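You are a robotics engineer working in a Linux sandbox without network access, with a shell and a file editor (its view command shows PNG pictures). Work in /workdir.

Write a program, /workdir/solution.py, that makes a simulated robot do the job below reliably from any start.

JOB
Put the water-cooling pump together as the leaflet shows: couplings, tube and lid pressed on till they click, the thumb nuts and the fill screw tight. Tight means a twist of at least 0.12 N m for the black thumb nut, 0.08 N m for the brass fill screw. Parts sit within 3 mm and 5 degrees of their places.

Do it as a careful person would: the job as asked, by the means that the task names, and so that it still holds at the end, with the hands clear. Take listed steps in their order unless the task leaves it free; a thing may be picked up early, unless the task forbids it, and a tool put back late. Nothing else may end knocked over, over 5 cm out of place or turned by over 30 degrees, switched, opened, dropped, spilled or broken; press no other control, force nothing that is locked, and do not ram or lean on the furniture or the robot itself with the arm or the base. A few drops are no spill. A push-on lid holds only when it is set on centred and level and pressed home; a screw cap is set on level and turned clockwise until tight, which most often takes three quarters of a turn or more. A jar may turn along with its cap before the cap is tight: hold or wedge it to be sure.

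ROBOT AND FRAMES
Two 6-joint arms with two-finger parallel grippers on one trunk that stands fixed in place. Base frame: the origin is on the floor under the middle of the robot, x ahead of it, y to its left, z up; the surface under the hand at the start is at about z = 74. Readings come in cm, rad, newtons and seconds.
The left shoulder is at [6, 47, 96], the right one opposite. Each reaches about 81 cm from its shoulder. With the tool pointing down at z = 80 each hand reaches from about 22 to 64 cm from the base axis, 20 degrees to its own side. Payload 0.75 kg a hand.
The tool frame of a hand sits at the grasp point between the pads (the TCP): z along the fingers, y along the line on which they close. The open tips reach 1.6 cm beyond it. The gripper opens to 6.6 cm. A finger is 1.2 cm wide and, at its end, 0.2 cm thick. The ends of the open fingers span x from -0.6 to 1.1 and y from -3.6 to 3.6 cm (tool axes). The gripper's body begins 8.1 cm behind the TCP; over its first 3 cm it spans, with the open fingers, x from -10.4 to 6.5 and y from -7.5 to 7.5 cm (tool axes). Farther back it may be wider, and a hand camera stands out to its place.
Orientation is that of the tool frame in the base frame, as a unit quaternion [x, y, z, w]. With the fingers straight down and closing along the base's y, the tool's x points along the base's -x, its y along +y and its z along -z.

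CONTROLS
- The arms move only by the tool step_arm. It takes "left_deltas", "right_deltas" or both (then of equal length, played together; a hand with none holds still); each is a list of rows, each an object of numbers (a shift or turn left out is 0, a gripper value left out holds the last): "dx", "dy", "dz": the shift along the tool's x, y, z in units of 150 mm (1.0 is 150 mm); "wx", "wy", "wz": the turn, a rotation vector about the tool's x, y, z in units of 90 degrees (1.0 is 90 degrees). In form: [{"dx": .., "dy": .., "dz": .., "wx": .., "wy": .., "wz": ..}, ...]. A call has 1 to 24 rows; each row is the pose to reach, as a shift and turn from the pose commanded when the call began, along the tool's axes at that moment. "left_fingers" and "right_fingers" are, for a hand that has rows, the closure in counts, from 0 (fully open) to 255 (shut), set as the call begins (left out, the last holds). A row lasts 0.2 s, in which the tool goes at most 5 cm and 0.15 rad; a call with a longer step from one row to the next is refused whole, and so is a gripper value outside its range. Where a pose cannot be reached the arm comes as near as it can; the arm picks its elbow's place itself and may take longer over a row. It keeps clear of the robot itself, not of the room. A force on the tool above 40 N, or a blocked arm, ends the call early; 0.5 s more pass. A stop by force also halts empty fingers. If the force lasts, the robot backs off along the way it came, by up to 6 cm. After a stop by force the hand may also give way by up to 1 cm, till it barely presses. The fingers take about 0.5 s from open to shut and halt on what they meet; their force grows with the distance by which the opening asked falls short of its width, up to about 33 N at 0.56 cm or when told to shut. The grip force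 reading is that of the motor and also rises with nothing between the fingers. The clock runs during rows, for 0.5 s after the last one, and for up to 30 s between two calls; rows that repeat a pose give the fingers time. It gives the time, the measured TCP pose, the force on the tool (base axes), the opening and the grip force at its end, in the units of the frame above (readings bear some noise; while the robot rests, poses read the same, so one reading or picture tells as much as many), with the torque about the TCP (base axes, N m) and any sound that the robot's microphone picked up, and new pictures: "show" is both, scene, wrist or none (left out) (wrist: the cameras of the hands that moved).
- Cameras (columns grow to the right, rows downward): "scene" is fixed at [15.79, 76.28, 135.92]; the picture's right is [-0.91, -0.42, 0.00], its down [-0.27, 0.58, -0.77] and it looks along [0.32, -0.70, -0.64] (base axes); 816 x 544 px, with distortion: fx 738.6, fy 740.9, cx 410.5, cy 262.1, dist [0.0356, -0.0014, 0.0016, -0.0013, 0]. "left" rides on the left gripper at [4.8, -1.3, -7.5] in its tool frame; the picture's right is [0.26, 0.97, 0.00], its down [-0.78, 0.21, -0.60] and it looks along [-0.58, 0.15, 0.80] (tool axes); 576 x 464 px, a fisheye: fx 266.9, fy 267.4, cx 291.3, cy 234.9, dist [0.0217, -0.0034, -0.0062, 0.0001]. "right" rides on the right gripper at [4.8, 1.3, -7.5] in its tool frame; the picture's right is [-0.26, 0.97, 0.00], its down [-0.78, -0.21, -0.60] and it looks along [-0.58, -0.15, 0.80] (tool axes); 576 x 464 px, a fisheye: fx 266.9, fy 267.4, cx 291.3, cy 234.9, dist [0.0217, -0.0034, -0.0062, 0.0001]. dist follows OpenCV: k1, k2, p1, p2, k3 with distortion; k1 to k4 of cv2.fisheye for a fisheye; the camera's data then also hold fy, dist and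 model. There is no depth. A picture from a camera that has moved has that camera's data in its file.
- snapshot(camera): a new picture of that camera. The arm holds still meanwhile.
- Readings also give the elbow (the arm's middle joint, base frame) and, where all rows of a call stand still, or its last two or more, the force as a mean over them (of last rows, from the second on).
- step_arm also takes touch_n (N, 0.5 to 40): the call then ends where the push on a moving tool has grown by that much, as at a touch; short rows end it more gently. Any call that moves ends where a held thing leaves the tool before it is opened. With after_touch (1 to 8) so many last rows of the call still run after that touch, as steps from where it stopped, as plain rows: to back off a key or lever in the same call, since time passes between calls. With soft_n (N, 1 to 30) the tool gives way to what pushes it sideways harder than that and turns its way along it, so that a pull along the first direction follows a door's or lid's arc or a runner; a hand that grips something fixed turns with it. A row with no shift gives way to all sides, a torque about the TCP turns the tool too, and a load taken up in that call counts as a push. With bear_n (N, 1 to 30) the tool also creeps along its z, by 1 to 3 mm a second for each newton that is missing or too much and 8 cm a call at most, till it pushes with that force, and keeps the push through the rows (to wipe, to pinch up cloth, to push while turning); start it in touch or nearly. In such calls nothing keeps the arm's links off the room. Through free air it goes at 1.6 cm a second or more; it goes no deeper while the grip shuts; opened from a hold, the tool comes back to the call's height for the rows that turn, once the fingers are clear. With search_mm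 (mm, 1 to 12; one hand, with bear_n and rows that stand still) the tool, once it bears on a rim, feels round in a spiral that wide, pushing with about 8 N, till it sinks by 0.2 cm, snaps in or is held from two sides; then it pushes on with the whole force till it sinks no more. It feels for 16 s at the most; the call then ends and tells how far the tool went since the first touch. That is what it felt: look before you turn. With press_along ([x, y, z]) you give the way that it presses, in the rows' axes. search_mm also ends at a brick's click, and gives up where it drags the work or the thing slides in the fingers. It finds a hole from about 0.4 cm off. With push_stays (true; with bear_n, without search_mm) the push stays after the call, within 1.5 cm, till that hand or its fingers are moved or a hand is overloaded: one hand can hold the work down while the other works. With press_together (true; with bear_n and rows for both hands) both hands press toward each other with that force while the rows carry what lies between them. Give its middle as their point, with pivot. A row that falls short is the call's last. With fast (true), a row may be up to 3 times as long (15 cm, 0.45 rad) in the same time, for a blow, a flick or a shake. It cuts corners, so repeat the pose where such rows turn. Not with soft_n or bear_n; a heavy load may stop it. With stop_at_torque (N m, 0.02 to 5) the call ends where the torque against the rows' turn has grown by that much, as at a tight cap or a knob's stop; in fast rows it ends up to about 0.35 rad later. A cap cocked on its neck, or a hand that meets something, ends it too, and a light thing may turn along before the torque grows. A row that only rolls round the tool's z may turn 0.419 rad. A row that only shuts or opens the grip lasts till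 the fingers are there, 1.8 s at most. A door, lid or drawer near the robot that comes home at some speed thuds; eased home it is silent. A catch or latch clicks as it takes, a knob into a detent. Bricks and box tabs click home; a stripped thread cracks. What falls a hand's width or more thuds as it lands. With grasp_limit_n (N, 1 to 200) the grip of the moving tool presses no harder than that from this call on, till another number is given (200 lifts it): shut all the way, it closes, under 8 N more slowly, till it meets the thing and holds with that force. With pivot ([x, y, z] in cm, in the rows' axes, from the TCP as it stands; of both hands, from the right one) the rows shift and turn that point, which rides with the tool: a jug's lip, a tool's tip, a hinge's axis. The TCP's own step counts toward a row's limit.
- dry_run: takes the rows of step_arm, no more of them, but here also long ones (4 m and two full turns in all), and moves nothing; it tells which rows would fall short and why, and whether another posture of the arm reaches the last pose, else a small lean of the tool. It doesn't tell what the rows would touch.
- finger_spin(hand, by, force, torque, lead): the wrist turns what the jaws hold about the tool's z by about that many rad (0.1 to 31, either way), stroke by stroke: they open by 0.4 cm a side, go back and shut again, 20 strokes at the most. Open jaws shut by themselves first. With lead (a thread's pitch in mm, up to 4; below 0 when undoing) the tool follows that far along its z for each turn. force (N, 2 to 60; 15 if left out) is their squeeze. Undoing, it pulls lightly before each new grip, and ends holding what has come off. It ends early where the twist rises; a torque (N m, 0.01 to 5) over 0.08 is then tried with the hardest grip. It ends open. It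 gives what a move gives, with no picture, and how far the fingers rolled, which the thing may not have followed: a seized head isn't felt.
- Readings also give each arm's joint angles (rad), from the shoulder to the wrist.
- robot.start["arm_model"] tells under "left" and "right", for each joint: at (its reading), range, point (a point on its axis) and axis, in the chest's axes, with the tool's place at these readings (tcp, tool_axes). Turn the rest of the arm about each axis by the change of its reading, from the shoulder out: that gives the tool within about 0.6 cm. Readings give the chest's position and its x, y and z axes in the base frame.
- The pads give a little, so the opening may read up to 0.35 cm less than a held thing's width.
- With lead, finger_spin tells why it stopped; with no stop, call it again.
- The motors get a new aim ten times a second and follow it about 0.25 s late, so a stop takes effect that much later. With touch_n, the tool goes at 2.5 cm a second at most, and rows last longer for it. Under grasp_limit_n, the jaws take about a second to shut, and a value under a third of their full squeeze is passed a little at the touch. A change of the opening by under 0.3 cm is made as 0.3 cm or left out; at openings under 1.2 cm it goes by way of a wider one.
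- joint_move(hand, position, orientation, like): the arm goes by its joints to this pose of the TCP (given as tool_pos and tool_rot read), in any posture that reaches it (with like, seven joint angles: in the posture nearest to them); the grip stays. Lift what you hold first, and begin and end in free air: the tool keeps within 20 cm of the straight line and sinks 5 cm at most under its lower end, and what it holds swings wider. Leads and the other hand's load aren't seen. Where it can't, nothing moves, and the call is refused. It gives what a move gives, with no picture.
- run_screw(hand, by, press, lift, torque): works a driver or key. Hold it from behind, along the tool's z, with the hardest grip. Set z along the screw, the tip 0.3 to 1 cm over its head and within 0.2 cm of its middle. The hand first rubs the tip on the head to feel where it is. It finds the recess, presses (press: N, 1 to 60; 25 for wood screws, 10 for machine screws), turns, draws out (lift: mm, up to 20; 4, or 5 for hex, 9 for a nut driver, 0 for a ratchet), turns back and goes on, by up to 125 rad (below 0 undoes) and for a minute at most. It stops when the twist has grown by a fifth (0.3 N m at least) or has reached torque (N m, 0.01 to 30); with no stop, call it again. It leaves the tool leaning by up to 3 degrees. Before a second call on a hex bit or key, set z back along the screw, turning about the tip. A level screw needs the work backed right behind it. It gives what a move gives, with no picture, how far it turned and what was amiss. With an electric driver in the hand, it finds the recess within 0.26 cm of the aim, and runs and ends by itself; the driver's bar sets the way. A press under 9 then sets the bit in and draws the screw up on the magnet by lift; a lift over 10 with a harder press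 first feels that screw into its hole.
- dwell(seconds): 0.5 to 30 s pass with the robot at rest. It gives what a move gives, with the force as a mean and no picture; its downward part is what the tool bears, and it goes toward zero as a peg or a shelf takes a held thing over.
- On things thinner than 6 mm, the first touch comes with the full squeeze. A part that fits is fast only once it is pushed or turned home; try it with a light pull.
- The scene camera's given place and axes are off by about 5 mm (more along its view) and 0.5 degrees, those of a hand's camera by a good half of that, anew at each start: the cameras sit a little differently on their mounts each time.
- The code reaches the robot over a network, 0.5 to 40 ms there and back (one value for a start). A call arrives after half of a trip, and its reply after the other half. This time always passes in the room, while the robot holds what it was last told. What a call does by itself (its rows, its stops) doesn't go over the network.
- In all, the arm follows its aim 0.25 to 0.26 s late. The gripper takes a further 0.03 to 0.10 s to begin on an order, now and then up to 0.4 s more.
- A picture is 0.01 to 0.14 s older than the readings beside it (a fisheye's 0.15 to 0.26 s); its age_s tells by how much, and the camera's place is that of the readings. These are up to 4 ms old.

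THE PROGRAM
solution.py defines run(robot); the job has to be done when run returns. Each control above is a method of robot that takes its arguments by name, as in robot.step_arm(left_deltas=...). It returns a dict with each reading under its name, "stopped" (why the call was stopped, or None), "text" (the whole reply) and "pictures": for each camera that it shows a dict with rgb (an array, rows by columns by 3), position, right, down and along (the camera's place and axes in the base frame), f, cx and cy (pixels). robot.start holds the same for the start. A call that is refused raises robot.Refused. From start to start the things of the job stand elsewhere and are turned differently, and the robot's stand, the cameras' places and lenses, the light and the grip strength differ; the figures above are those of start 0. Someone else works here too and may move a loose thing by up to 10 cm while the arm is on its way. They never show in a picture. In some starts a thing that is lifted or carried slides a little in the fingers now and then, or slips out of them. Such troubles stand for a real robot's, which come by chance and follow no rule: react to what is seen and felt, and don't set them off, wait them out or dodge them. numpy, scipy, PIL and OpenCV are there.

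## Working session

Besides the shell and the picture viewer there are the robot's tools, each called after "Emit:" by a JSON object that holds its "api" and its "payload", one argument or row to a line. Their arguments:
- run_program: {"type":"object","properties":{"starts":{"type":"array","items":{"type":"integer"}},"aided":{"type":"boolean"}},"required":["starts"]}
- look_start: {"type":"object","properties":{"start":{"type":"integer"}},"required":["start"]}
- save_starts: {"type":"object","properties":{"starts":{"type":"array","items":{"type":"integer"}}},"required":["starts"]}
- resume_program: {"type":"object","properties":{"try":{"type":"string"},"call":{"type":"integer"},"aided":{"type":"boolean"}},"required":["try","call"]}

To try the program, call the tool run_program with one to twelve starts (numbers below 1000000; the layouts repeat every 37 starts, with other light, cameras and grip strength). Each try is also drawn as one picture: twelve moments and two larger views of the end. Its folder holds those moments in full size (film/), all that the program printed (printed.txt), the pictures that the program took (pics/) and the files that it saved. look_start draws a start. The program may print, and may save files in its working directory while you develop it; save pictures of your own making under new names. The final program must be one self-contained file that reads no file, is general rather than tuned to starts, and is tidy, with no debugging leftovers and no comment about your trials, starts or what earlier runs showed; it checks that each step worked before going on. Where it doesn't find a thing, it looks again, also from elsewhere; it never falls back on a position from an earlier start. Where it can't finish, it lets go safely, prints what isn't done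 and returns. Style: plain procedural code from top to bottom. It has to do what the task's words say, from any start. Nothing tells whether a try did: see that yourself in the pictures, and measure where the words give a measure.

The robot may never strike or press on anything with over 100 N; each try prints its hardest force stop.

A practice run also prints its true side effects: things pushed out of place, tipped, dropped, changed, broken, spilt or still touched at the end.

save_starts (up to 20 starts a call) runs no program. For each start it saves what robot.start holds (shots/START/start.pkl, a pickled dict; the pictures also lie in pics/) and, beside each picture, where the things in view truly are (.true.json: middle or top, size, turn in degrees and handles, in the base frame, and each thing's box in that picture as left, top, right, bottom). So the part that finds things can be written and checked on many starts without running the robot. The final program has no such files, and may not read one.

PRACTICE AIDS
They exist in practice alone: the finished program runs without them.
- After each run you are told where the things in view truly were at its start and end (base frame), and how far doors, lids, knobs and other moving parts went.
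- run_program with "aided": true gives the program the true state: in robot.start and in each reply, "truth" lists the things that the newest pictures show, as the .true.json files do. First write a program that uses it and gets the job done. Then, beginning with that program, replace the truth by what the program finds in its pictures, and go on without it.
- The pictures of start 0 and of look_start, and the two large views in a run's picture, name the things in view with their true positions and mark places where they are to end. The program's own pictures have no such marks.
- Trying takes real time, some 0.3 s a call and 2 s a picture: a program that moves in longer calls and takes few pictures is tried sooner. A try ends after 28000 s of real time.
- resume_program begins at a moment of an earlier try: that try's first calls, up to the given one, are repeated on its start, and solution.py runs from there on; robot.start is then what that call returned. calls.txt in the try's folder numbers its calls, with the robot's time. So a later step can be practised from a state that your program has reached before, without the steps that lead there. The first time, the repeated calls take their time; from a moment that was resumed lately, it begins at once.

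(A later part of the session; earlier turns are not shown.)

```bash
cd /workdir; cat src/c_vision.py src/d_arm.py
```

```text
# ---------------------------------------------------------------- pictures

OPPONENT = np.array([[0.33, 0.34, 0.33], [1.2, -1.2, 0.0], [-0.6, -0.6, 1.2]], np.float32)


def prepare(shot):
    """A camera's reply with its pose and the colour gradients that the model fits use."""
    pic = {key: shot[key] for key in ("rgb", "f", "fy", "cx", "cy", "dist", "model")}
    axes = np.array([shot["right"], shot["down"], shot["along"]]).T
    pic["T"] = frame(shot["position"], Rotation.from_matrix(axes).as_matrix())
    smooth = cv2.GaussianBlur(shot["rgb"].astype(np.float32), (0, 0), 0.8)
    colour = smooth @ OPPONENT.T
    colour[..., 1:] = cv2.GaussianBlur(colour[..., 1:], (0, 0), 0.7)
    pic["colour"] = colour
    pic["dx"] = cv2.Sobel(colour, cv2.CV_32F, 1, 0, scale=1 / 8)
    pic["dy"] = cv2.Sobel(colour, cv2.CV_32F, 0, 1, scale=1 / 8)
    lit = cv2.GaussianBlur(smooth.max(2), (0, 0), 2) > 9
    rows, cols = np.indices(lit.shape)
    if pic["model"] == "fisheye":
        radius = np.hypot(cols - pic["cx"], rows - pic["cy"])
        lit = radius < np.percentile(radius[lit], 99.5) - 6
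    else:
        lit[:] = True
    lit[:3] = lit[-3:] = lit[:, :3] = lit[:, -3:] = False
    pic["free"] = lit.astype(np.uint8)
    return pic


def to_pixels(pic, v):
    """Pixels of directions given in the camera's own axes."""
    k = pic["dist"]
    if pic["model"] == "fisheye":
        r = np.hypot(v[..., 0], v[..., 1]) + 1e-9
        t = np.minimum(np.arctan2(r, v[..., 2]), 1.45)
        t2 = t * t
        s = t * (1 + t2 * (k[0] + t2 * (k[1] + t2 * (k[2] + t2 * k[3])))) / r
        x, y = v[..., 0] * s, v[..., 1] * s
    else:
        depth = np.maximum(v[..., 2], 0.5 * np.hypot(v[..., 0], v[..., 1]) + 1e-6)
        a, b = v[..., 0] / depth, v[..., 1] / depth
        r2 = a * a + b * b
        s = 1 + r2 * (k[0] + r2 * (k[1] + r2 * k[4]))
        x = a * s + 2 * k[2] * a * b + k[3] * (r2 + 2 * a * a)
        y = b * s + k[2] * (r2 + 2 * b * b) + 2 * k[3] * a * b
    return np.stack([pic["cx"] + pic["f"] * x, pic["cy"] + pic["fy"] * y], -1)


def project(pic, points):
    return to_pixels(pic, (np.asarray(points, float) - pic["T"][:3, 3]) @ pic["T"][:3, :3])


def rays(pic, pixels):
    """Unit directions, in the base frame, of these pixels."""
    xy = (np.asarray(pixels, float) - [pic["cx"], pic["cy"]]) / [pic["f"], pic["fy"]]
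    r = np.linalg.norm(xy, axis=-1, keepdims=True) + 1e-9
    k, t = pic["dist"], r
    for _ in range(5):
        t2 = t * t
        if pic["model"] == "fisheye":
            t = r / (1 + t2 * (k[0] + t2 * (k[1] + t2 * (k[2] + t2 * k[3]))))
        else:
            t = r / (1 + t2 * (k[0] + t2 * k[1]))
    if pic["model"] != "fisheye":
        t = np.arctan(t)
    return np.concatenate([xy / r * np.sin(t), np.cos(t)], -1) @ pic["T"][:3, :3].T


def on_level(pic, pixels, z):
    d, eye = rays(pic, pixels), pic["T"][:3, 3]
    return eye + d * ((z - eye[2]) / np.minimum(d[..., 2:], -0.02))


def sample(image, pixels, mode=cv2.INTER_LINEAR):
    grid = np.asarray(pixels, np.float32)
    grid = grid.reshape(-1, grid.shape[-2] if grid.ndim > 2 else 1, 2)
    out = cv2.remap(image, grid, None, mode, borderValue=0)
    return out.reshape(np.shape(pixels)[:-1] + image.shape[2:])


def is_free(pic, pixels):
    return sample(pic["free"], pixels, cv2.INTER_NEAREST) > 0


# ---------------------------------------------------------------- models against pictures

def cast(shape, eye, d):
    """Distance, solid and outward normal where rays from eye first meet a shape (own axes)."""
    depth, which, normal = np.full(len(d), np.inf), np.full(len(d), -1), np.zeros((len(d), 3))
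    d = np.where(np.abs(d) < 1e-9, 1e-9, d)
    flat = d[:, 0] ** 2 + d[:, 1] ** 2

    def keep(t, ok, index, normal_of):
        hit = np.flatnonzero(ok & (t < depth) & (t > 0))
        if len(hit):
            depth[hit], which[hit], normal[hit] = t[hit], index, normal_of(hit)

    for i, s in enumerate(shape):
        if "low" in s:
            a, b = (s["low"] - eye) / d, (s["high"] - eye) / d
            near = np.minimum(a, b)
            t, side = near.max(1), near.argmax(1)
            keep(t, t < np.maximum(a, b).min(1), i, lambda h: -np.eye(3)[side[h]] * np.sign(d[h]))
            continue
        o = eye[:2] - s["xy"]
        z0, z1 = s["z"]
        along = d[:, :2] @ o
        for radius, sign in ((s["r"], -1), (s["bore"], 1)):
            if radius and z1 > z0:
                disc = along ** 2 - flat * (o @ o - radius ** 2)
                t = (-along + sign * np.sqrt(np.maximum(disc, 0))) / flat
                z = eye[2] + t * d[:, 2]
                keep(t, (disc > 0) & (z >= z0) & (z <= z1), i,
                     lambda h: np.c_[-sign * (o + t[h, None] * d[h, :2]) / radius, np.zeros(len(h))])
        if eye[2] > z1 or eye[2] < z0:
            up = eye[2] > z1
            t = ((z1 if up else z0) - eye[2]) / d[:, 2]
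            r2 = o @ o + 2 * t * along + t * t * flat
            keep(t, (r2 <= s["r"] ** 2) & (r2 >= s["bore"] ** 2), i, lambda h: Z if up else -Z)
    return depth, which, normal


def outline(shape, eye, step):
    """Points and tangents along every rim, corner and silhouette line of a shape."""
    points, tangents = [], []

    def line(a, b):
        n = int(np.clip(norm(b - a) / step, 2, 40))
        points.append(a + np.outer((np.arange(n) + 0.5) / n, b - a))
        tangents.append(np.tile(unit(b - a), (n, 1)))

    for s in shape:
        if "low" in s:
            ends = np.array([s["low"], s["high"]])
            for axis in range(3):
                for i, j in ((0, 0), (0, 1), (1, 0), (1, 1)):
                    a = ends[0].copy()
                    a[(axis + 1) % 3], a[(axis + 2) % 3] = ends[i, (axis + 1) % 3], ends[j, (axis + 2) % 3]
                    b = a.copy()
                    b[axis] = ends[1, axis]
                    line(a, b)
            continue
        z0, z1 = s["z"]
        for radius in (s["r"], s["bore"]):
            for z in {z0, z1} if radius else ():
                n = int(np.clip(2 * np.pi * radius / step, 10, 90))
                t = np.arange(n) * 2 * np.pi / n
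                c, n_sin = np.cos(t), np.sin(t)
                points.append(np.c_[s["xy"][0] + radius * c, s["xy"][1] + radius * n_sin, np.full(n, z)])
                tangents.append(np.c_[-n_sin, c, np.zeros(n)])
        o = eye[:2] - s["xy"]
        if norm(o) > s["r"] and z1 - z0 > 0.25:
            for sign in (-1, 1):
                xy = s["xy"] + s["r"] * way(heading(o) + sign * np.arccos(s["r"] / norm(o)))[:2]
                line(np.r_[xy, z0], np.r_[xy, z1])
    return np.vstack(points), np.vstack(tangents)


def paint(eye, d, things):
    """Distance, thing, expected colour and glossiness along rays through (shape, pose) things."""
    depth, owner = np.full(len(d), np.inf), np.full(len(d), -1)
    colour, gloss = np.tile(MAT, (len(d), 1)), np.zeros(len(d))
    for k, (shape, T) in enumerate(things):
        t, which, normal = cast(shape, at(inv(T), eye), d @ T[:3, :3])
        hit = np.flatnonzero(t < depth)
        looks = np.array([LOOKS[s["look"]] for s in shape])[which[hit]]
        up = np.clip(normal[hit] @ T[2, :3], 0, 1)[:, None]
        colour[hit] = looks[:, :3] * up + looks[:, 3:6] * (1 - up)
        depth[hit], owner[hit], gloss[hit] = t[hit], k, looks[:, 6]
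    return depth, owner, colour, gloss


def edges(pic, shape, T, others=(), spacing=3.0):
    """The model's edge points that this picture should show, with the colour step across each."""
    if callable(shape):
        return shape(pic, T)
    eye = pic["T"][:3, 3]
    local, tangent = outline(shape, at(inv(T), eye), spacing * norm(T[:3, 3] - eye) / pic["f"])
    points = at(T, local)
    pixels = project(pic, points)
    inside = is_free(pic, pixels)
    total = len(points)
    local, points, pixels, tangent = local[inside], points[inside], pixels[inside], tangent[inside]
    distance = np.linalg.norm(points - eye, axis=1)
    d = unit(points - eye)
    across = unit(np.cross(d, tangent @ T[:3, :3].T)) / pic["f"]
    probes = np.vstack([unit(d + k * across) for k in (0.05, -0.05, 1.2, -1.2)])
    depth, owner, colour, gloss = (v.reshape((4, len(d)) + v.shape[1:])
                                   for v in paint(eye, probes, [(shape, T), *others]))
    seen = ((owner[:2] == 0) & (np.abs(depth[:2] - distance) < 0.03 + 0.012 * distance)).any(0)
    seen &= depth[:2].min(0) > distance - 0.03 - 0.012 * distance
    step = (colour[2] - colour[3]) @ OPPONENT.T
    contrast = np.linalg.norm(step, axis=1)
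    seen &= (contrast > 9) & (np.abs(colour[0] - colour[1]).sum(1) > 8)
    normal = project(pic, eye + d + across) - pixels
    along = project(pic, points + 0.01 * tangent @ T[:3, :3].T) - pixels
    perp = unit(along[:, ::-1] * [1, -1])
    normal = perp * np.sign((perp * normal).sum(1, keepdims=True))
    found = {"local": local, "pixels": pixels, "normal": normal, "step": unit(step),
             "contrast": contrast, "gloss": gloss[2:].max(0)}
    found = {key: v[seen] for key, v in found.items()}
    found["inside"] = inside.sum() / total
    return found


def response(pic, e, pixels):
    """How well the gradient at pixels (edge point by candidate) agrees with each expected step."""
    dx, dy = sample(pic["dx"], pixels), sample(pic["dy"], pixels)
    nx, ny = e["normal"][:, 0, None, None], e["normal"][:, 1, None, None]
    g, sideways = dx * nx + dy * ny, dx * ny - dy * nx
    step, gloss = e["step"][:, None, :], e["gloss"][:, None]
    match = (g * step).sum(2)
    match += gloss * (np.abs(g[..., 0]) * np.maximum(np.abs(step[..., 0]), 0.5) - g[..., 0] * step[..., 0])
    return match - 0.5 * np.linalg.norm(sideways, axis=2)


def agreement(e, match):
    return np.clip(match / (1.0 + 0.035 * e["contrast"][:, None]), 0, 1)


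def slide(pic, shape, T, reach, others=()):
    """The best score of the model within reach pixels of T, and T swung about the camera to it."""
    e = edges(pic, shape, T, others, spacing=4.0)
    if len(e["local"]) < 10:
        return 0.0, T
    e = {key: v[::1 + len(e["local"]) // 160] for key, v in e.items() if key != "inside"}
    ticks = np.arange(-reach, reach + 0.1, 1.5)
    shifts = np.stack(np.meshgrid(ticks, ticks), -1).reshape(-1, 2)
    score = agreement(e, response(pic, e, e["pixels"][:, None] + shifts)).mean(0)
    best = np.argmax(score - 0.03 * (shifts ** 2).sum(1) / reach ** 2)
    middle = e["pixels"].mean(0)
    swing = align(rays(pic, middle), rays(pic, middle + shifts[best]))
    eye, centre = pic["T"][:3, 3], at(T, e["local"].mean(0))
    return float(score[best]), shifted(T, eye + swing @ (centre - eye) - centre)


def measure(pic, e, T, reach):
    """Offsets along each edge point's normal to the edge that the picture shows, with weights."""
    pixels = project(pic, at(T, e["local"]))
    ticks = np.arange(-reach - 0.5, reach + 0.51, 0.5)
    match = response(pic, e, pixels[:, None] + ticks[:, None] * e["normal"][:, None])
    peak = (match[:, 1:-1] >= match[:, :-2]) & (match[:, 1:-1] > match[:, 2:])
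    enough = 2.0 + 0.08 * e["contrast"][:, None]
    rank = np.where(peak, np.tanh(match[:, 1:-1] / enough), -1) * (1 - 0.35 * (ticks[1:-1] / reach) ** 2)
    k, i = np.arange(len(pixels)), rank.argmax(1) + 1
    a, b, c = match[k, i - 1], match[k, i], match[k, i + 1]
    offset = ticks[i] + 0.25 * np.clip((a - c) / np.minimum(a - 2 * b + c, -1e-6), -1, 1)
    weight = agreement(e, b[:, None])[:, 0] ** 2 * peak[k, i - 1]
    return pixels, offset, weight


def fit(pic, shape, T, prior, others=(), reaches=(6, 3, 2)):
    """Pose of a shape from its edges. prior: pose, centre and covariance of shift and turn.

    Returns the pose, a score from 0 to 1, the number of edge points and the pose's covariance.
    """
    T0, centre0, cov = prior
    middle = at(inv(T0), centre0)
    stiffness = np.linalg.inv(cov)
    H = stiffness
    for reach in reaches:
        e = edges(pic, shape, T, others)
        if len(e["local"]) < 10:
            return T, 0.0, 0, cov
        for _ in range(3):
            pixels, offset, weight = measure(pic, e, T, reach)
            points, centre = at(T, e["local"]), at(T, middle)
            slope = np.stack([((project(pic, points + 0.01 * a) - pixels) * e["normal"]).sum(1) / 0.01
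                              for a in (X, Y, Z)], 1)
            J = np.c_[slope, np.cross(points - centre, slope)]
            back = np.r_[centre0 - centre, rotvec(T0[:3, :3] @ T[:3, :3].T)]
            weight *= min(1.0, 60 / (weight.sum() + 1e-6)) / 0.6 ** 2
            twist = np.zeros(6)
            for scale in (0.7 * reach, 0.4 * reach, 0.3 * reach):
                w = weight / (1 + ((offset - J @ twist) / scale) ** 2) ** 2
                H = (J.T * w) @ J + stiffness
                twist = np.linalg.solve(H, (J.T * w) @ offset + stiffness @ back)
            T = twisted(T, twist, centre)
    _, offset, weight = measure(pic, e, T, 2)
    score = float(np.mean(np.sqrt(weight) * np.clip(1.75 - np.abs(offset), 0, 1)))
    return T, score, len(offset), np.linalg.inv(H)


def finger_edges(width):
    """The outline of both finger tips at this opening, as a model in the tool frame."""
    def model(pic, T):
        local, tangent, inner = [], [], []
        for side in (1, -1):
            mirror, out = np.array([1, side, 1]), np.array([0, width / 2, 0])
            for a, b, count, start, end in FINGER_LINES:
                a, b = (np.array(a) + out) * mirror, (np.array(b) + out) * mirror
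                local += list(a + np.outer(np.linspace(start, end, count), b - a))
                tangent += [unit(b - a)] * count
                inner += [(np.array([0, 0.5, -1]) + out) * mirror] * count
        local, n = np.array(local), len(local)
        pixels = project(pic, at(T, local))
        normal = unit((project(pic, at(T, local + 0.01 * np.array(tangent))) - pixels)[:, ::-1] * [1, -1])
        normal *= np.sign(((pixels - project(pic, at(T, inner))) * normal).sum(1, keepdims=True))
        return {"local": local, "pixels": pixels, "normal": normal, "step": np.tile(X, (n, 1)),
                "contrast": np.full(n, 80.0), "gloss": np.zeros(n), "inside": 1.0}
    return model


def hull_mask(pic, points, grow):
    """The pixels covered by the convex body with these corners."""
    points = np.asarray(points, float)
    k = np.linspace(0, 1, 6)[:, None, None, None]
    dense = (points[:, None] * k + points[None] * (1 - k)).reshape(-1, 3)
    mask = np.zeros(pic["free"].shape, np.uint8)
    hull = cv2.convexHull(np.round(project(pic, dense)).astype(np.int32))
    cv2.fillConvexPoly(mask, hull, 1)
    if grow:
        cv2.polylines(mask, [hull], True, 1, 2 * grow)
    return mask > 0


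def hide_fingers(pic, tool, width):
    for side in (1, -1):
        for piece, grow in zip(FINGER_BODIES, (3, 6, 6)):
            corners = (np.array(piece) + [0, width / 2, 0]) * [1, side, 1]
            pic["free"][hull_mask(pic, at(tool, corners), grow)] = 0
    pic["free"][385:] = 0


# ---------------------------------------------------------------- arm models

HANDS = ("left", "right")
JOINTS = [0, 1, 3, 4, 5, 6]
ARM = {}


def other(hand):
    return HANDS[1 - HANDS.index(hand)]


def spin(angle):
    c, s = np.cos(angle), np.sin(angle)
    return np.array([[c, -s, 0], [s, c, 0], [0, 0, 1]])


def nod(angle):
    c, s = np.cos(angle), np.sin(angle)
    return np.array([[c, 0, s], [0, 1, 0], [-s, 0, c]])


def pointing(yaw, pitch=0.0):
    """Fingers down with the camera looking along yaw; pitch lifts the fingertips that way."""
    return spin(yaw) @ nod(np.pi - pitch)


def read_arm_model(start, hand):
    model = start["arm_model"][hand]
    points = np.array(model["point"])[JOINTS] + start["chest position"]
    upper, sign = points[2] - points[1], np.sign(model["axis"][0][2])
    signs = np.array([sign, 1, 1, sign, 1, sign])
    ARM[hand] = {
        "shoulder": points[1], "signs": signs, "range": np.sort(np.array(model["range"])[JOINTS] * signs[:, None]),
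        "links": (norm(upper), norm(points[4] - points[2]),
                  norm(np.array(model["tcp"]) + start["chest position"] - points[4])),
        "crank": angle_between(upper, Z) * np.sign(upper @ way(sign * model["at"][0])) - model["at"][1],
        "zero": np.zeros(6), "held": None, "closure": 0}


def forward(hand, q):
    arm = ARM[hand]
    base = spin(q[0])
    forearm = base @ nod(q[1] + q[2])
    R = forearm @ spin(q[3]) @ nod(q[4]) @ spin(q[5])
    upper = base @ nod(q[1] + arm["crank"])[:, 2]
    return frame(arm["shoulder"] + np.array([upper, forearm[:, 2], R[:, 2]]).T @ arm["links"], R)


def backward(hand, T):
    """Joint angles for a tool pose, elbow up and wrist bent down; stretched where it is too far."""
    arm = ARM[hand]
    a, b, c = arm["links"]
    wrist = T[:3, 3] - c * T[:3, 2] - arm["shoulder"]
    span = norm(wrist)
    bend = np.arccos(np.clip((span ** 2 - a * a - b * b) / (2 * a * b), -1, 1))
    upper = np.arccos(wrist[2] / span) - np.arctan2(b * np.sin(bend), a + b * np.cos(bend))
    R = (spin(heading(wrist)) @ nod(upper + bend)).T @ T[:3, :3]
    return np.array([heading(wrist), upper - arm["crank"], bend + arm["crank"], np.arctan2(R[1, 2], R[0, 2]),
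                     np.arccos(np.clip(R[2, 2], -1, 1)), np.arctan2(R[2, 1], -R[2, 0])])


def jacobian(hand, q):
    T = forward(hand, q)
    return np.array([gap(T, forward(hand, q + 1e-4 * e)) / 1e-4 for e in np.eye(6)]).T


def joints_for(hand, T, margin=0.03):
    """The motor angles that truly put the tool at T, or None where that is out of reach."""
    true = backward(hand, T)
    q = true - ARM[hand]["zero"]
    low, high = ARM[hand]["range"].T
    within = (q > low + margin).all() and (q < high - margin).all()
    return q if within and 0.4 < q[2] < 2.7 and true[2] > 0.25 and q[4] > 0.15 and abs(q[3]) < 2 else None


def tool(hand):
    """Where the tool truly is, by the last reading."""
    return forward(hand, ARM[hand]["q"] + ARM[hand]["zero"])


def radial(hand, p):
    return heading(p - ARM[hand]["shoulder"])


def stretch(hand, p):
    return norm((p - ARM[hand]["shoulder"])[:2])


def adjust(sightings, poses, hands):
    """Finds the motors' zero errors, the cameras' mounts and the poses of things on the table.

    A sighting is (hand, motor angles, key of the thing, its pose in the camera's frame, information).
    """
    keys = sorted({s[2] for s in sightings})
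    start = {h: 12 * i for i, h in enumerate(hands)}
    start.update({k: 12 * len(hands) + 3 * i for i, k in enumerate(keys)})
    x = np.zeros(12 * len(hands) + 3 * len(keys))
    spread = np.r_[[0.03, 0.012, 0.012, 0.04, 0.04, 0.04, 0.025, 0.02, 0.035, 0.004, 0.004, 0.004] * len(hands),
                   [5, 5, 0.5] * len(keys)]
    for h in hands:
        x[start[h]:start[h] + 6] = ARM[h]["zero"]

    def mount(h, v):
        return twisted(ARM[h]["seen mount"], v, np.zeros(3))

    def thing(k, v):
        return twisted(poses[k], np.r_[v[:2], 0, 0, 0, v[2]], poses[k][:3, 3])

    def miss(s, v):
        camera = forward(s[0], s[1] + v[:6]) @ mount(s[0], v[6:12])
        return gap(s[3], inv(camera) @ thing(s[2], v[12:]))

    for robust in (30, 10, 4, 3, 3):
        H, g = np.diag(spread ** -2.0), -x / spread ** 2
        for s in sightings:
            index = np.r_[start[s[0]] + np.arange(12), start[s[2]] + np.arange(3)]
            r = miss(s, x[index])
            J = np.array([miss(s, x[index] + 1e-5 * e) - r for e in np.eye(15)]).T / 1e-5
            W = s[4] / (1 + r @ s[4] @ r / robust ** 2)
            H[np.ix_(index, index)] += J.T @ W @ J
            g[index] -= J.T @ W @ r
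        x += np.linalg.solve(H, g)
    for h in hands:
        ARM[h]["zero"] = x[start[h]:start[h] + 6]
        ARM[h]["mount"] = mount(h, x[start[h] + 6:start[h] + 12])
    return {k: thing(k, x[start[k]:start[k] + 3]) for k in keys}


def sighting(pic, key, T, cov):
    """What a fit tells about a thing's pose, in the frame of the camera."""
    turn = np.kron(np.eye(2), pic["T"][:3, :3].T)
    seen = inv(pic["T"]) @ T
    wobble = np.vstack([np.cross(np.eye(3), seen[:3, 3]).T, np.eye(3)]) * 0.002
    cov = turn @ cov @ turn.T + wobble @ wobble.T + np.diag([0.03, 0.03, 0.03, 0.002, 0.002, 0.002]) ** 2
    return pic["hand"], pic["q"], key, seen, np.linalg.inv(cov)
```

```bash
cd /workdir; cat src/e_move.py src/f_see.py src/g_plan.py
```

```text
# ---------------------------------------------------------------- moving the arms

STATE = {}


class Mishap(Exception):
    """A step did not go as planned."""


def read(reply):
    for hand in HANDS:
        if hand + "_tool_pos" in reply:
            arm = ARM[hand]
            turn = Rotation.from_quat(reply[hand + "_tool_rot"]).as_matrix()
            arm["q"] = backward(hand, frame(reply[hand + "_tool_pos"], turn))
            arm["width"] = reply[hand + "_gripper_width"]
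            arm["force"] = np.array(reply[hand + "_wrist_force"])


def call(control, **args):
    reply = getattr(STATE["robot"], control)(**args)
    read(reply)
    return reply


def row(base, T):
    d = inv(base) @ T
    values = np.r_[d[:3, 3] / 15, rotvec(d[:3, :3]) / (90 * DEG)]
    return dict(zip(("dx", "dy", "dz", "wx", "wy", "wz"), map(float, values)))


def play(hand, aims, **options):
    """Sends a list of motor aims as rows. Returns the last reply."""
    arm, last, poses = ARM[hand], forward(hand, ARM[hand]["aim"]), []
    for aim in aims:
        T = forward(hand, aim)
        step = gap(last, T)
        parts = int(max(norm(step[:3]) / 4.5, norm(step[3:]) / 0.14)) + 1
        poses += [twisted(last, step * (k + 1) / parts, last[:3, 3]) for k in range(parts)]
        last = T
    show = options.pop("show", "none")
    for first in range(0, len(poses), 24):
        base, chunk = forward(hand, arm["aim"]), poses[first:first + 24]
        reply = call("step_arm", **{hand + "_deltas": [row(base, T) for T in chunk]},
                     show=show if first + 24 >= len(poses) else "none", **options)
        arm["aim"] = backward(hand, chunk[-1])
        if reply["stopped"] or "out of reach" in reply["text"]:
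            arm["aim"] = arm["q"].copy()
            if "left the tool" in reply["text"]:
                THINGS.pop(arm["held"], None)
                arm["held"] = None
            if "stop_at_torque" in options and "torque" in (reply["stopped"] or ""):
                break
            raise Mishap(reply["stopped"] or "a pose is out of reach")
    return reply


def between(hand, A, B, share, arc):
    """A pose on the way from A to B: on the straight line, or on the arc that the joints make."""
    T = forward(hand, (1 - share) * backward(hand, A) + share * backward(hand, B))
    return T if arc else frame((1 - share) * A[:3, 3] + share * B[:3, 3], T[:3, :3])


def move(hand, T, pace=3.0, free=True, arc=False, **options):
    """Takes the tool to T, aiming each joint beyond its goal by what friction holds back."""
    arm, start = ARM[hand], tool(hand)
    turn = np.abs(backward(hand, T) - backward(hand, start)).max()
    length = max(norm(gap(start, T)[:3]) / pace, turn / (0.05 * pace), 0.1)
    times = np.linspace(0, 1, int(np.ceil(length * 1.4 + 0.8)) + 1)[1:]
    settled, side, aims = arm["q"].copy(), np.zeros(6), []
    for s in 0.6 * np.sin(times * np.pi / 2) + 0.4 * times * (2 - times):
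        q = backward(hand, between(hand, start, T, s, arc)) - arm["zero"]
        moves = np.abs(q - settled) > SLACK
        side, settled = np.where(moves, np.sign(q - settled), side), np.where(moves, q, settled)
        aims.append(q - SAG + side * FRICTION)
    reply = play(hand, aims + [aims[-1], q - SAG if free else aims[-1]], **options)
    if free:
        arm["aim"] += np.clip(arm["q"] - q, -0.02, 0.02) * np.where(side, 0.5, 0.2)
    return reply

# ---------------------------------------------------------------- the things on the table

TABLE = 74.0
THINGS = {}
MOUNTED = {}
SIGHTINGS = []


def kind(name):
    return name.rstrip("0123456789 ")


def raised(shape, offset):
    return [{**s, "low": s["low"] + offset, "high": s["high"] + offset} if "low" in s else
            {**s, "xy": s["xy"] + offset[:2], "z": (s["z"][0] + offset[2], s["z"][1] + offset[2])} for s in shape]


def shape_of(name):
    """A thing's solids; the body's include every part that is mounted on it."""
    parts = MOUNTED.items() if name == "body" else ()
    return SHAPES[kind(name)] + [s for part, seat in parts for s in raised(SHAPES[kind(part)], seat)]


def bounds(shape):
    """Middle and radius of a ball around a shape."""
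    low = np.min([s["low"] if "low" in s else np.r_[s["xy"] - s["r"], s["z"][0]] for s in shape], 0)
    high = np.max([s["high"] if "low" in s else np.r_[s["xy"] + s["r"], s["z"][1]] for s in shape], 0)
    return (low + high) / 2, norm(high - low) / 2


def middle(name, T=None):
    return at(THINGS[name] if T is None else T, bounds(shape_of(name))[0])


def around(T, centre, sideways, height, tilt, turn):
    return T, centre, np.diag([sideways, sideways, height, tilt, tilt, turn]) ** 2


def neighbours(pic, name, T):
    """The other things that overlap this one in the picture."""
    eye, near = pic["T"][:3, 3], []

    def cone(thing, pose):
        ray = middle(thing, pose) - eye
        return ray, np.arcsin(min(1.0, bounds(shape_of(thing))[1] / norm(ray)))

    ray, size = cone(name, T)
    for thing, pose in THINGS.items():
        other_ray, other_size = cone(thing, pose)
        if thing != name and angle_between(ray, other_ray) < size + other_size:
            near.append((shape_of(thing), pose))
    return near


def look(hand):
    """A picture from the hand's camera, placed by the calibrated arm, with the fingers blanked."""
    arm = ARM[hand]
    pic = prepare(call("snapshot", camera=hand)["pictures"][hand])
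    pic.update(hand=hand, q=arm["q"], T=tool(hand) @ arm["mount"])
    hide_fingers(pic, tool(hand), arm["width"])
    if arm["held"]:
        THINGS[arm["held"]] = tool(hand) @ arm["grip"]
    return pic


def find_mount(hand, shot):
    """Where the camera sits on the hand, from the open fingertips in its picture."""
    pic, T, model = prepare(shot), forward(hand, ARM[hand]["q"]), finger_edges(ARM[hand]["width"])
    prior = around(T, pic["T"][:3, 3], 0.25, 0.25, 0.005, 0.005)
    T, score, _, _ = fit(pic, model, slide(pic, model, T, 20)[1], prior, reaches=(8, 4, 2))
    return score, inv(T) @ pic["T"]


def refit(pic, name, T, spread, reach=0):
    """Pose, score, edge count and covariance of a thing that is about at T."""
    shape, near = shape_of(name), neighbours(pic, name, T)
    prior = around(T, middle(name, T), *spread)
    if reach:
        T = slide(pic, shape, T, reach, near)[1]
    return fit(pic, shape, T, prior, near)

# ---------------------------------------------------------------- room for the hands

OBSTACLES = {}
TRUNK_FRONT, TRUNK_TOP = 16.4, 86.5


def distance(shape, p):
    """Distance of points (in the shape's axes) from a shape; below zero inside it."""
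    best = np.full(len(p), np.inf)
    for s in shape:
        if "low" in s:
            d = np.maximum(s["low"] - p, p - s["high"])
        else:
            r = np.linalg.norm(p[:, :2] - s["xy"], axis=1)
            d = np.c_[np.maximum(r - s["r"], s["bore"] - r if s["bore"] else -9),
                      np.maximum(s["z"][0] - p[:, 2], p[:, 2] - s["z"][1])]
        best = np.minimum(best, np.linalg.norm(np.maximum(d, 0), axis=1) + np.minimum(d.max(1), 0))
    return best


@functools.lru_cache(None)
def hand_points(width):
    """Points on the gripper in the tool frame; the fourth column is the room that each needs."""
    points = []
    for back in (0, 0.7, 1.5, 2.5, 3.6, 5, 6.5, 8):
        for x in np.linspace(-0.13 - min(0.354 * back, 2.3), 0.835 + min(0.3 * back, 2), 3):
            for y in (max(0, min(0.15 * back - 0.3, 0.6)), min(0.23 + 0.41 * back, 3)):
                points += [(x, side * (width / 2 + y), 1.6 - back, 0.15 + 0.05 * back) for side in (1, -1)]
    for z in (-8.1, -11.1, -15):
        points += [(x, y, z, 1.0) for x in (-3.4, -1, 1, 3.4) for y in np.linspace(-7.5, 7.5, 8)]
        points += [(x, y, z, 1.0) for x in (-10.4, -8, -5.7, 5, 6.5) for y in (-3, 0, 3)]
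    points += [(x, y, -6.8, 0.8) for x in (3.5, 6) for y in (-2, 0, 2)]
    points += [(0, 0, z, 6.0) for z in (-18, -22, -26)]
    return np.array(points)


@functools.lru_cache(None)
def thing_points(name):
    points = outline(SHAPES[kind(name)], 50 * X, 0.4 if kind(name) not in OBLONG else 1.0)[0]
    return np.c_[points, np.full(len(points), 0.2)]


def scenery(without=None):
    """Everything that stands in the way, as shape, inverse pose, middle and radius."""
    items = [(shape_of(name), T) for name, T in THINGS.items() if name != without] + list(OBSTACLES.values())
    return [(shape, inv(T), at(T, centre), radius) for shape, T in items for centre, radius in [bounds(shape)]]


def room(world, T, points, limit=2.0):
    """The least gap, up to a limit, between the scenery and points that ride on pose T."""
    p, need = at(T, points[:, :3]), points[:, 3]
    for shape, back, centre, radius in world:
        near = np.linalg.norm(p - centre, axis=1) < radius + need + limit
        if near.any():
            limit = min(limit, (distance(shape, at(back, p[near])) - need[near]).min())
    return limit


def above_table(T, points):
    return (at(T, points[:, :3])[:, 2] - np.maximum(points[:, 3] - 0.2, 0)).min() - TABLE


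def clear_of_trunk(T, points):
    p = at(T, points[points[:, 0] > -3.5, :3])
    return not ((p[:, 0] < TRUNK_FRONT) & (p[:, 2] < TRUNK_TOP)).any()


def strain(hand, T, width, world, lift=2.5):
    """How awkward a pose of the hand is; infinite where it can't go there and lift off again."""
    q, points = joints_for(hand, T), hand_points(width)
    if q is None or joints_for(hand, shifted(T, lift * Z)) is None:
        return np.inf
    if above_table(T, points) < 0.03 or not clear_of_trunk(T, points):
        return np.inf
    free = room(world, T, points)
    if free < 0:
        return np.inf
    return (1 / (free + 0.25) + 4 * max(0, 0.65 - q[2]) + 0.1 * abs(q[5]) + 0.3 * abs(q[3])
            + 3 * max(0, q[4] - 1.9) + 2 * max(0, 0.4 - q[4]))


def arm_gets_there(hand, T):
    """Asks the robot whether it would meet its own body at this pose."""
    arm = ARM[hand]
    goal, base = backward(hand, T) - arm["zero"], forward(hand, arm["aim"])
    over = backward(hand, shifted(T, 8 * Z)) - arm["zero"]
    path = list(np.linspace(arm["aim"], over, 7)[1:]) + [goal]
    text = STATE["robot"].dry_run(**{hand + "_deltas": [row(base, forward(hand, q)) for q in path]})["text"]
    return not re.search(r"\b%d\b[^\n]*(body|itself)" % len(path), text)


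# ---------------------------------------------------------------- planning

# The grip point on the part, its place on the pads (tool x and z), the opening before, the squeeze.
GRIPS = {
    "body": ((0, 0, 3.0), 0.35, 0.5, 6.6, 200),
    "impeller": ((0, 0, 2.05), 0.35, 1.3, 5.2, 10),
    "ring": ((0, 0, 0.2), 0.3, 1.48, 1.3, 8),
    "top": ((-0.2, 0, 1.1), 0.25, 1.0, 6.6, 30),
    "nut": ((0, 0, 0.8), 0.15, 1.05, 3.0, 20),
    "coupling": ((0, 0, 1.55), 0.35, 1.15, 3.0, 25),
    "strainer": ((0, 0, 4.4), 0.35, 1.05, 3.2, 8),
    "tube": ((0, 0, 5.8), 0.35, 0.4, 6.2, 25),
    "lid": ((0, 0, 1.6), 0.35, 1.0, 6.4, 25),
    "screw": ((0, 0, 1.55), 0.15, 1.1, 3.6, 20),
}
SEATS = {"impeller": (*WELL, 2.78), "ring": (*WELL, 4.05), "top": (0, 0, 4.05),
         **{"nut %d" % (i + 1): (*xy, 6.24) for i, xy in enumerate(STUDS)},
         **{"coupling %d" % (i + 1): (*xy, 5.43) for i, xy in enumerate(PORTS)},
         "strainer": (*WELL, 6.2), "tube": (*WELL, 6.24), "lid": (*WELL, 14.37), "screw": (*WELL, 15.76)}
# How far over its seat a part must hover to be clear of the pump.
HOVER = {"impeller": 2.2, "ring": 1.3, "top": 3.3, "nut": 1.1, "coupling": 1.3, "strainer": 1.6, "tube": 6.2,
         "lid": 1.4, "screw": 1.3}
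RING_WALL = 2.25
OBLONG = ("body", "top")
THREADED = ("nut", "screw")
WIDTHS = {"body": 5.6, "impeller": 3.43, "ring": 0.4, "top": 5.6, "nut": 1.55, "coupling": 1.76, "strainer": 1.58,
          "tube": 4.3, "lid": 4.89, "screw": 2.13}
YAWS = np.arange(24) * 15 * DEG


def stance(T):
    """1 for upright, 0 for lying, -1 for upside down."""
    return int(T[2, 2] > 0.7) - int(T[2, 2] < -0.7)


def pump():
    """Where the pump is, or where it is about to be moved."""
    return STATE.get("pump goal", THINGS["body"])


def by_cost(options):
    return sorted(options, key=lambda option: option["cost"])


def grasps(name, P, pitches, world, hands=HANDS, skews=(0,)):
    """The ways to take a thing that rests at P, the best first."""
    part = kind(name)
    point, x, z, width, _ = GRIPS[part]
    points, yaws = [point], [(yaw, 0) for yaw in YAWS]
    if part in OBLONG or not stance(P):
        axis = heading(P[:3, 0 if part in OBLONG else 2])
        yaws = [(axis + (end + skew) * DEG, skew) for end in (0, 180) for skew in skews]
    if part == "body" or len(skews) > 1:
        points += {"body": [(x, 0, 3.0) for x in (-5, -3, 3, 5)], "top": [(-3, 0, 1.1), (3, 0, 1.1)],
                   "tube": [(0, 0, 3.0), (0, 0, 7.5)]}.get(part, [])
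    found = []
    for hand, pitch, (yaw, skew), point in itertools.product(hands, pitches, yaws, points):
        R, centre = pointing(yaw, pitch * DEG), at(P, point)
        centre[2] = max(centre[2], TABLE + 1.68 - z, TABLE + 0.8 * bool(pitch))
        for y in (RING_WALL, -RING_WALL) if name == "ring" else (0,):
            T = frame(centre - R @ [0.35 if pitch else x, y, z], R)
            opening = min(6.6, width + abs(skew) / 30)
            cost = strain(hand, T, opening, world) + abs(pitch) / 30 + abs(skew) / 15 + 0.3 * (point != points[0])
            if cost < np.inf:
                found.append({"cost": cost, "hand": hand, "tool": T, "pitch": pitch, "skew": skew,
                              "point": point, "opening": opening, "place": None})
    return by_cost(found)


def squared(name, grip, point):
    """The pose in the tool frame that a thing takes when the pads close on it."""
    y = at(grip, point)[1]
    if name == "ring":
        return shifted(grip, (np.sign(y) * (RING_WALL - 0.02) - y) * Y)
    for axis in (2, 0) if kind(name) in OBLONG else (2,):
        turn = rotvec(align(grip[:3, axis], unit(grip[:3, axis] * [1, 0, 1])))
        grip = twisted(grip, np.r_[0, 0, 0, turn], at(grip, point))
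    return shifted(grip, -y * Y)


def seat_hands(name, B, far=59.0):
    """The hands that can hold a part upright over its seat."""
    seat, (point, _, z, _, _) = at(B, SEATS[name]), GRIPS[kind(name)]
    wrist = seat[2] + point[2] + z + HOVER[kind(name)] + 1.5 + ARM["left"]["links"][2] - ARM["left"]["shoulder"][2]
    return [hand for hand in HANDS if 24 < stretch(hand, seat) < np.sqrt(far ** 2 - wrist ** 2) and seat[0] > 25]


def seat_poses(name, hand, grip, world):
    """The poses of a part on its seat in which this hand can hold it, the best first."""
    B, part, found = pump(), kind(name), []
    seat = at(B, SEATS[name])
    for turn in (0,) if part == "top" else YAWS:
        P = frame(seat, B[:3, :3] @ spin(turn))
        T = P @ inv(grip)
        cost = strain(hand, shifted(T, (1.3 if part == "ring" else 0.2) * Z), GRIPS[part][3], world, HOVER[part] + 1.3)
        if cost < np.inf:
            cost += 0.5 * unit(B[:2, 3] - seat[:2]) @ T[:2, 0]
            found.append({"cost": cost + 0.3 * joints_for(hand, T, 0)[5] * (part in THREADED), "pose": P})
    return by_cost(found)


def mounting_plans(name, P, world, seated):
    """The grasps that take an upright part straight to its seat. The dict seated remembers the seat's costs."""
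    plans = []
    pitches, hands = ((0, 20, 35), HANDS) if name == "top" else ((0,), seat_hands(name, pump()))
    for grasp in grasps(name, P, pitches, world, hands) if stance(P) == 1 else ():
        grip = inv(grasp["tool"]) @ P
        key = (grasp["hand"], round(grip[1, 3]), grasp["pitch"], name == "top" and grip[0, 0] > 0)
        if key not in seated:
            seated[key] = seat_poses(name, grasp["hand"], grip, scenery(name))
        if seated[key]:
            plans.append({**grasp, "cost": grasp["cost"] + seated[key][0]["cost"]})
    return by_cost(plans)


def resting(name, R, spot):
    """The pose of a thing that rests on the table with its middle over a spot."""
    P = frame((0, 0, 0), R)
    low = at(P, thing_points(name)[:, :3])[:, 2].min()
    return frame(np.r_[(spot - middle(name, P))[:2], TABLE - low], R)


def on_mat(points):
    """How far these points are inside the mat's border."""
    return np.min([points[..., :2] @ normal - offset for normal, offset in STATE["mat"]], 0)


def spots():
    grid = np.array([(x, y, TABLE) for x in range(25, 60, 2) for y in range(-44, 46, 2)], float)
    return grid[on_mat(grid) > 4]


def tipping_grasps(name, P, world):
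    """The grasps after which a quarter turn of the wrist brings the part nearer to upright."""
    found = grasps(name, P, (48, 52, 56, -34, -38, -42), world)
    return [g for g in found if stance(P) or g["tool"][:2, 2] @ P[:2, 2] < 0]


def progress(name, P, world, seated):
    """3: ready to be mounted, 2: upright, 1: can be stood up, 0: none of these."""
    if stance(P) == 1:
        return 3 if mounting_plans(name, P, world, seated) else 2
    return int(stance(P) == 0 and bool(tipping_grasps(name, P, world)))


def placing(name, grasp, turn, spot, wanted, world, seated):
    """The grasp with a pose on this spot that gets the part as far as wanted, or None."""
    hand, pitch, tried = grasp["hand"], grasp["pitch"], 0
    grip = squared(name, inv(grasp["tool"]) @ THINGS[name], grasp["point"])
    for yaw in radial(hand, spot) + np.array([0, 30, -30, 60, -60, 90, -90, 120, -120, 150, -150, 180]) * DEG:
        R = pointing(yaw, (pitch - turn * np.sign(pitch)) * DEG)
        if joints_for(hand, frame(spot + 2 * Z, R)) is None:
            continue
        R = R @ grip[:3, :3]
        P = resting(name, align(R[:, 2], Z) @ R if R[2, 2] > 0.7 else R, spot)
        points = thing_points(name)
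        if (strain(hand, P @ inv(grip), GRIPS[kind(name)][3], world) < 3.5 and room(world, P, points) > 1.2
                and on_mat(at(P, points[:, :3])).min() > 1):
            if progress(name, P, world, seated) >= wanted:
                return {**grasp, "place": P}
            tried += 1
            if stance(P) == 1 and name != "top" or tried > 5:
                return None


def relay_plans(name, keep_off=()):
    """Ways to put a part down elsewhere, nearer to being mounted where that can be."""
    P, world, others = THINGS[name], scenery(), scenery(name) + list(keep_off)
    level = grasps(name, P, (0, 20, 35, 48, 56, -20), world)
    if not level and (name == "top" or not stance(P)):
        level = grasps(name, P, (0, 20, 35, 48, 56, 62, -20, -35), world, HANDS, (0, 15, -15, 30, -30, 42, -42))
    tipping = [] if stance(P) == 1 else tipping_grasps(name, P, world)
    stages = {1: [(level, 0, 3), (level, 0, 2)], 0: [(tipping, 90, 3), (tipping, 90, 2), (level, 0, 1), (level, 0, 0)],
              -1: [(tipping, 90, 1), (level, 0, 0)]}[stance(P)]
    places, seated = spots(), {}
    free = np.min([distance(shape, at(back, places + height * Z)) for shape, back, _, _ in others for height in (0.3, 2)], 0)
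    free = np.minimum(free - WIDTHS[kind(name)] / 2, 8)
    away = np.linalg.norm(places - middle(name), axis=1)
    for options, turn, wanted in stages:
        picks = list({(g["hand"], g["pitch"]): g for g in options[::-1]}.values())
        takers = (seat_hands(name, pump()) if wanted > 1 else ()) or HANDS
        awkward = np.array([min(abs(stretch(hand, s) - 44) for hand in takers) for s in places])
        cost = 6 / np.maximum(free, 0.1) + 0.06 * awkward + 0.02 * away
        usable = (free > 1.5) & (awkward < (13.5 if wanted == 3 else 30)) & (away > (0 if turn else 6))
        tries = by_cost({"cost": cost[i] + g["cost"], "spot": places[i], "grasp": g} for i in np.flatnonzero(usable)
                        for g in picks if stretch(g["hand"], places[i]) < 60 + 0.3 * max(0, g["pitch"] - turn * np.sign(g["pitch"])))
        plans = (placing(name, t["grasp"], turn, t["spot"], wanted, others, seated) for t in tries[:500])
        yield from itertools.islice(filter(None, plans), 3)


def in_the_way(name):
    """A loose part without which this one could be grasped, or None."""
    for thing in sorted(THINGS, key=lambda t: norm(middle(t) - middle(name)))[1:5]:
        if thing in SEATS and thing != "ring" and grasps(name, THINGS[name], (0, 20, 35, 48, 56, -20), scenery(thing)):
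            return thing


def needs_relay(name, B):
    P = THINGS[name]
    return stance(P) != 1 or all(stretch(hand, P[:3, 3]) > 58.5 for hand in seat_hands(name, B))


def pump_cost(B):
    """About how much work the rest of the job takes with the pump at B."""
    cost = 0.0
    for name in SEATS:
        if name not in MOUNTED:
            hands = seat_hands(name, B, 57.8)
            if not hands:
                return np.inf
            cost += 0.015 * max(0, min(stretch(hand, at(B, SEATS[name])) for hand in hands) - 48)
            if name in THINGS:
                cost += needs_relay(name, B) * (0.5 if name not in ("ring", "top") else 2)
    return cost


def slide_path(B, P):
    twist = gap(B, P)
    count = int(norm(twist[:3]) / 1.5 + abs(twist[5]) / 0.2) + 2
    return [twisted(B, share * twist, B[:3, 3]) for share in np.linspace(0, 1, count)]


def pump_plans(must):
    """Ways to slide the pump to where the job is easier, each with the parts that have to make room."""
    B, plans = THINGS["body"], []
    marks = {name: at(T, thing_points(name)[::2, :3]) for name, T in THINGS.items() if name != "body"}
    for name, (shape, T) in OBSTACLES.items():
        points = at(T, outline(shape, 50 * X, 1.0)[0])
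        marks[name] = points[points[:, 2] < TABLE + 8]
    names, first = list(marks), np.cumsum([0] + [len(m) for m in marks.values()])[:-1]
    marks, plate = np.vstack(list(marks.values())), SHAPES["body"][0]["high"]
    fixed = np.array([name not in SEATS or name == "ring" for name in names])
    wanted = np.array([3.0 if name in OBSTACLES or name == "ring" else 1.5 for name in names])

    def gaps(T):
        beyond = np.maximum(np.abs(at(inv(T), marks)[:, :2]) - plate[:2], 0)
        return np.minimum.reduceat(np.hypot(*beyond.T), first)

    places, now = [], gaps(B)
    for spot, turn in itertools.product(spots(), np.arange(-90, 91, 22.5) * DEG):
        P = frame(np.r_[spot[:2], B[2, 3]], spin(turn) @ B[:3, :3])
        if min(stretch(hand, spot) for hand in HANDS) < 57 and norm(spot - B[:3, 3]) < 30:
            if (gaps(P) > wanted)[fixed].all() and on_mat(at(P, thing_points("body")[:, :3])).min() > 1.5:
                places.append({"cost": pump_cost(P) + 0.05 * norm(spot - B[:3, 3]) + 0.4 * abs(turn), "place": P})
    picks, limit = grasps("body", B, (0, 15, 30, 40, 50), scenery()), 99 if must else pump_cost(B) - 1.5
    walls = [item for item, name in zip(scenery("body"), [n for n in THINGS if n != "body"] + list(OBSTACLES))
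             if name not in SEATS]
    for option in by_cost(places):
        if option["cost"] > limit:
            break
        P, path = option["place"], slide_path(B, option["place"])
        along = np.array([gaps(T) for T in path])
        hit = (along.min(0) < np.minimum(1.0, now - 0.1)) | (along[-1] < wanted)
        blockers = [name for name, h in zip(names, hit) if h]
        cost = option["cost"] + 0.15 * np.maximum(0, 4 - along[-1])[~hit].sum()
        if hit[fixed].any() or cost > limit:
            continue
        cost += sum(0.3 if needs_relay(name, P) else 0.8 for name in blockers) + ("top" in blockers)
        for grasp in picks if cost < limit else ():
            effort = max(strain(grasp["hand"], T @ inv(B) @ grasp["tool"], 6.6, walls) for T in path[::-2])
            if effort < np.inf:
                plans.append({**grasp, "cost": cost + 0.2 * (effort + grasp["cost"]), "place": P, "blockers": blockers})
                limit = min(limit, plans[-1]["cost"])
    return by_cost(plans)
```

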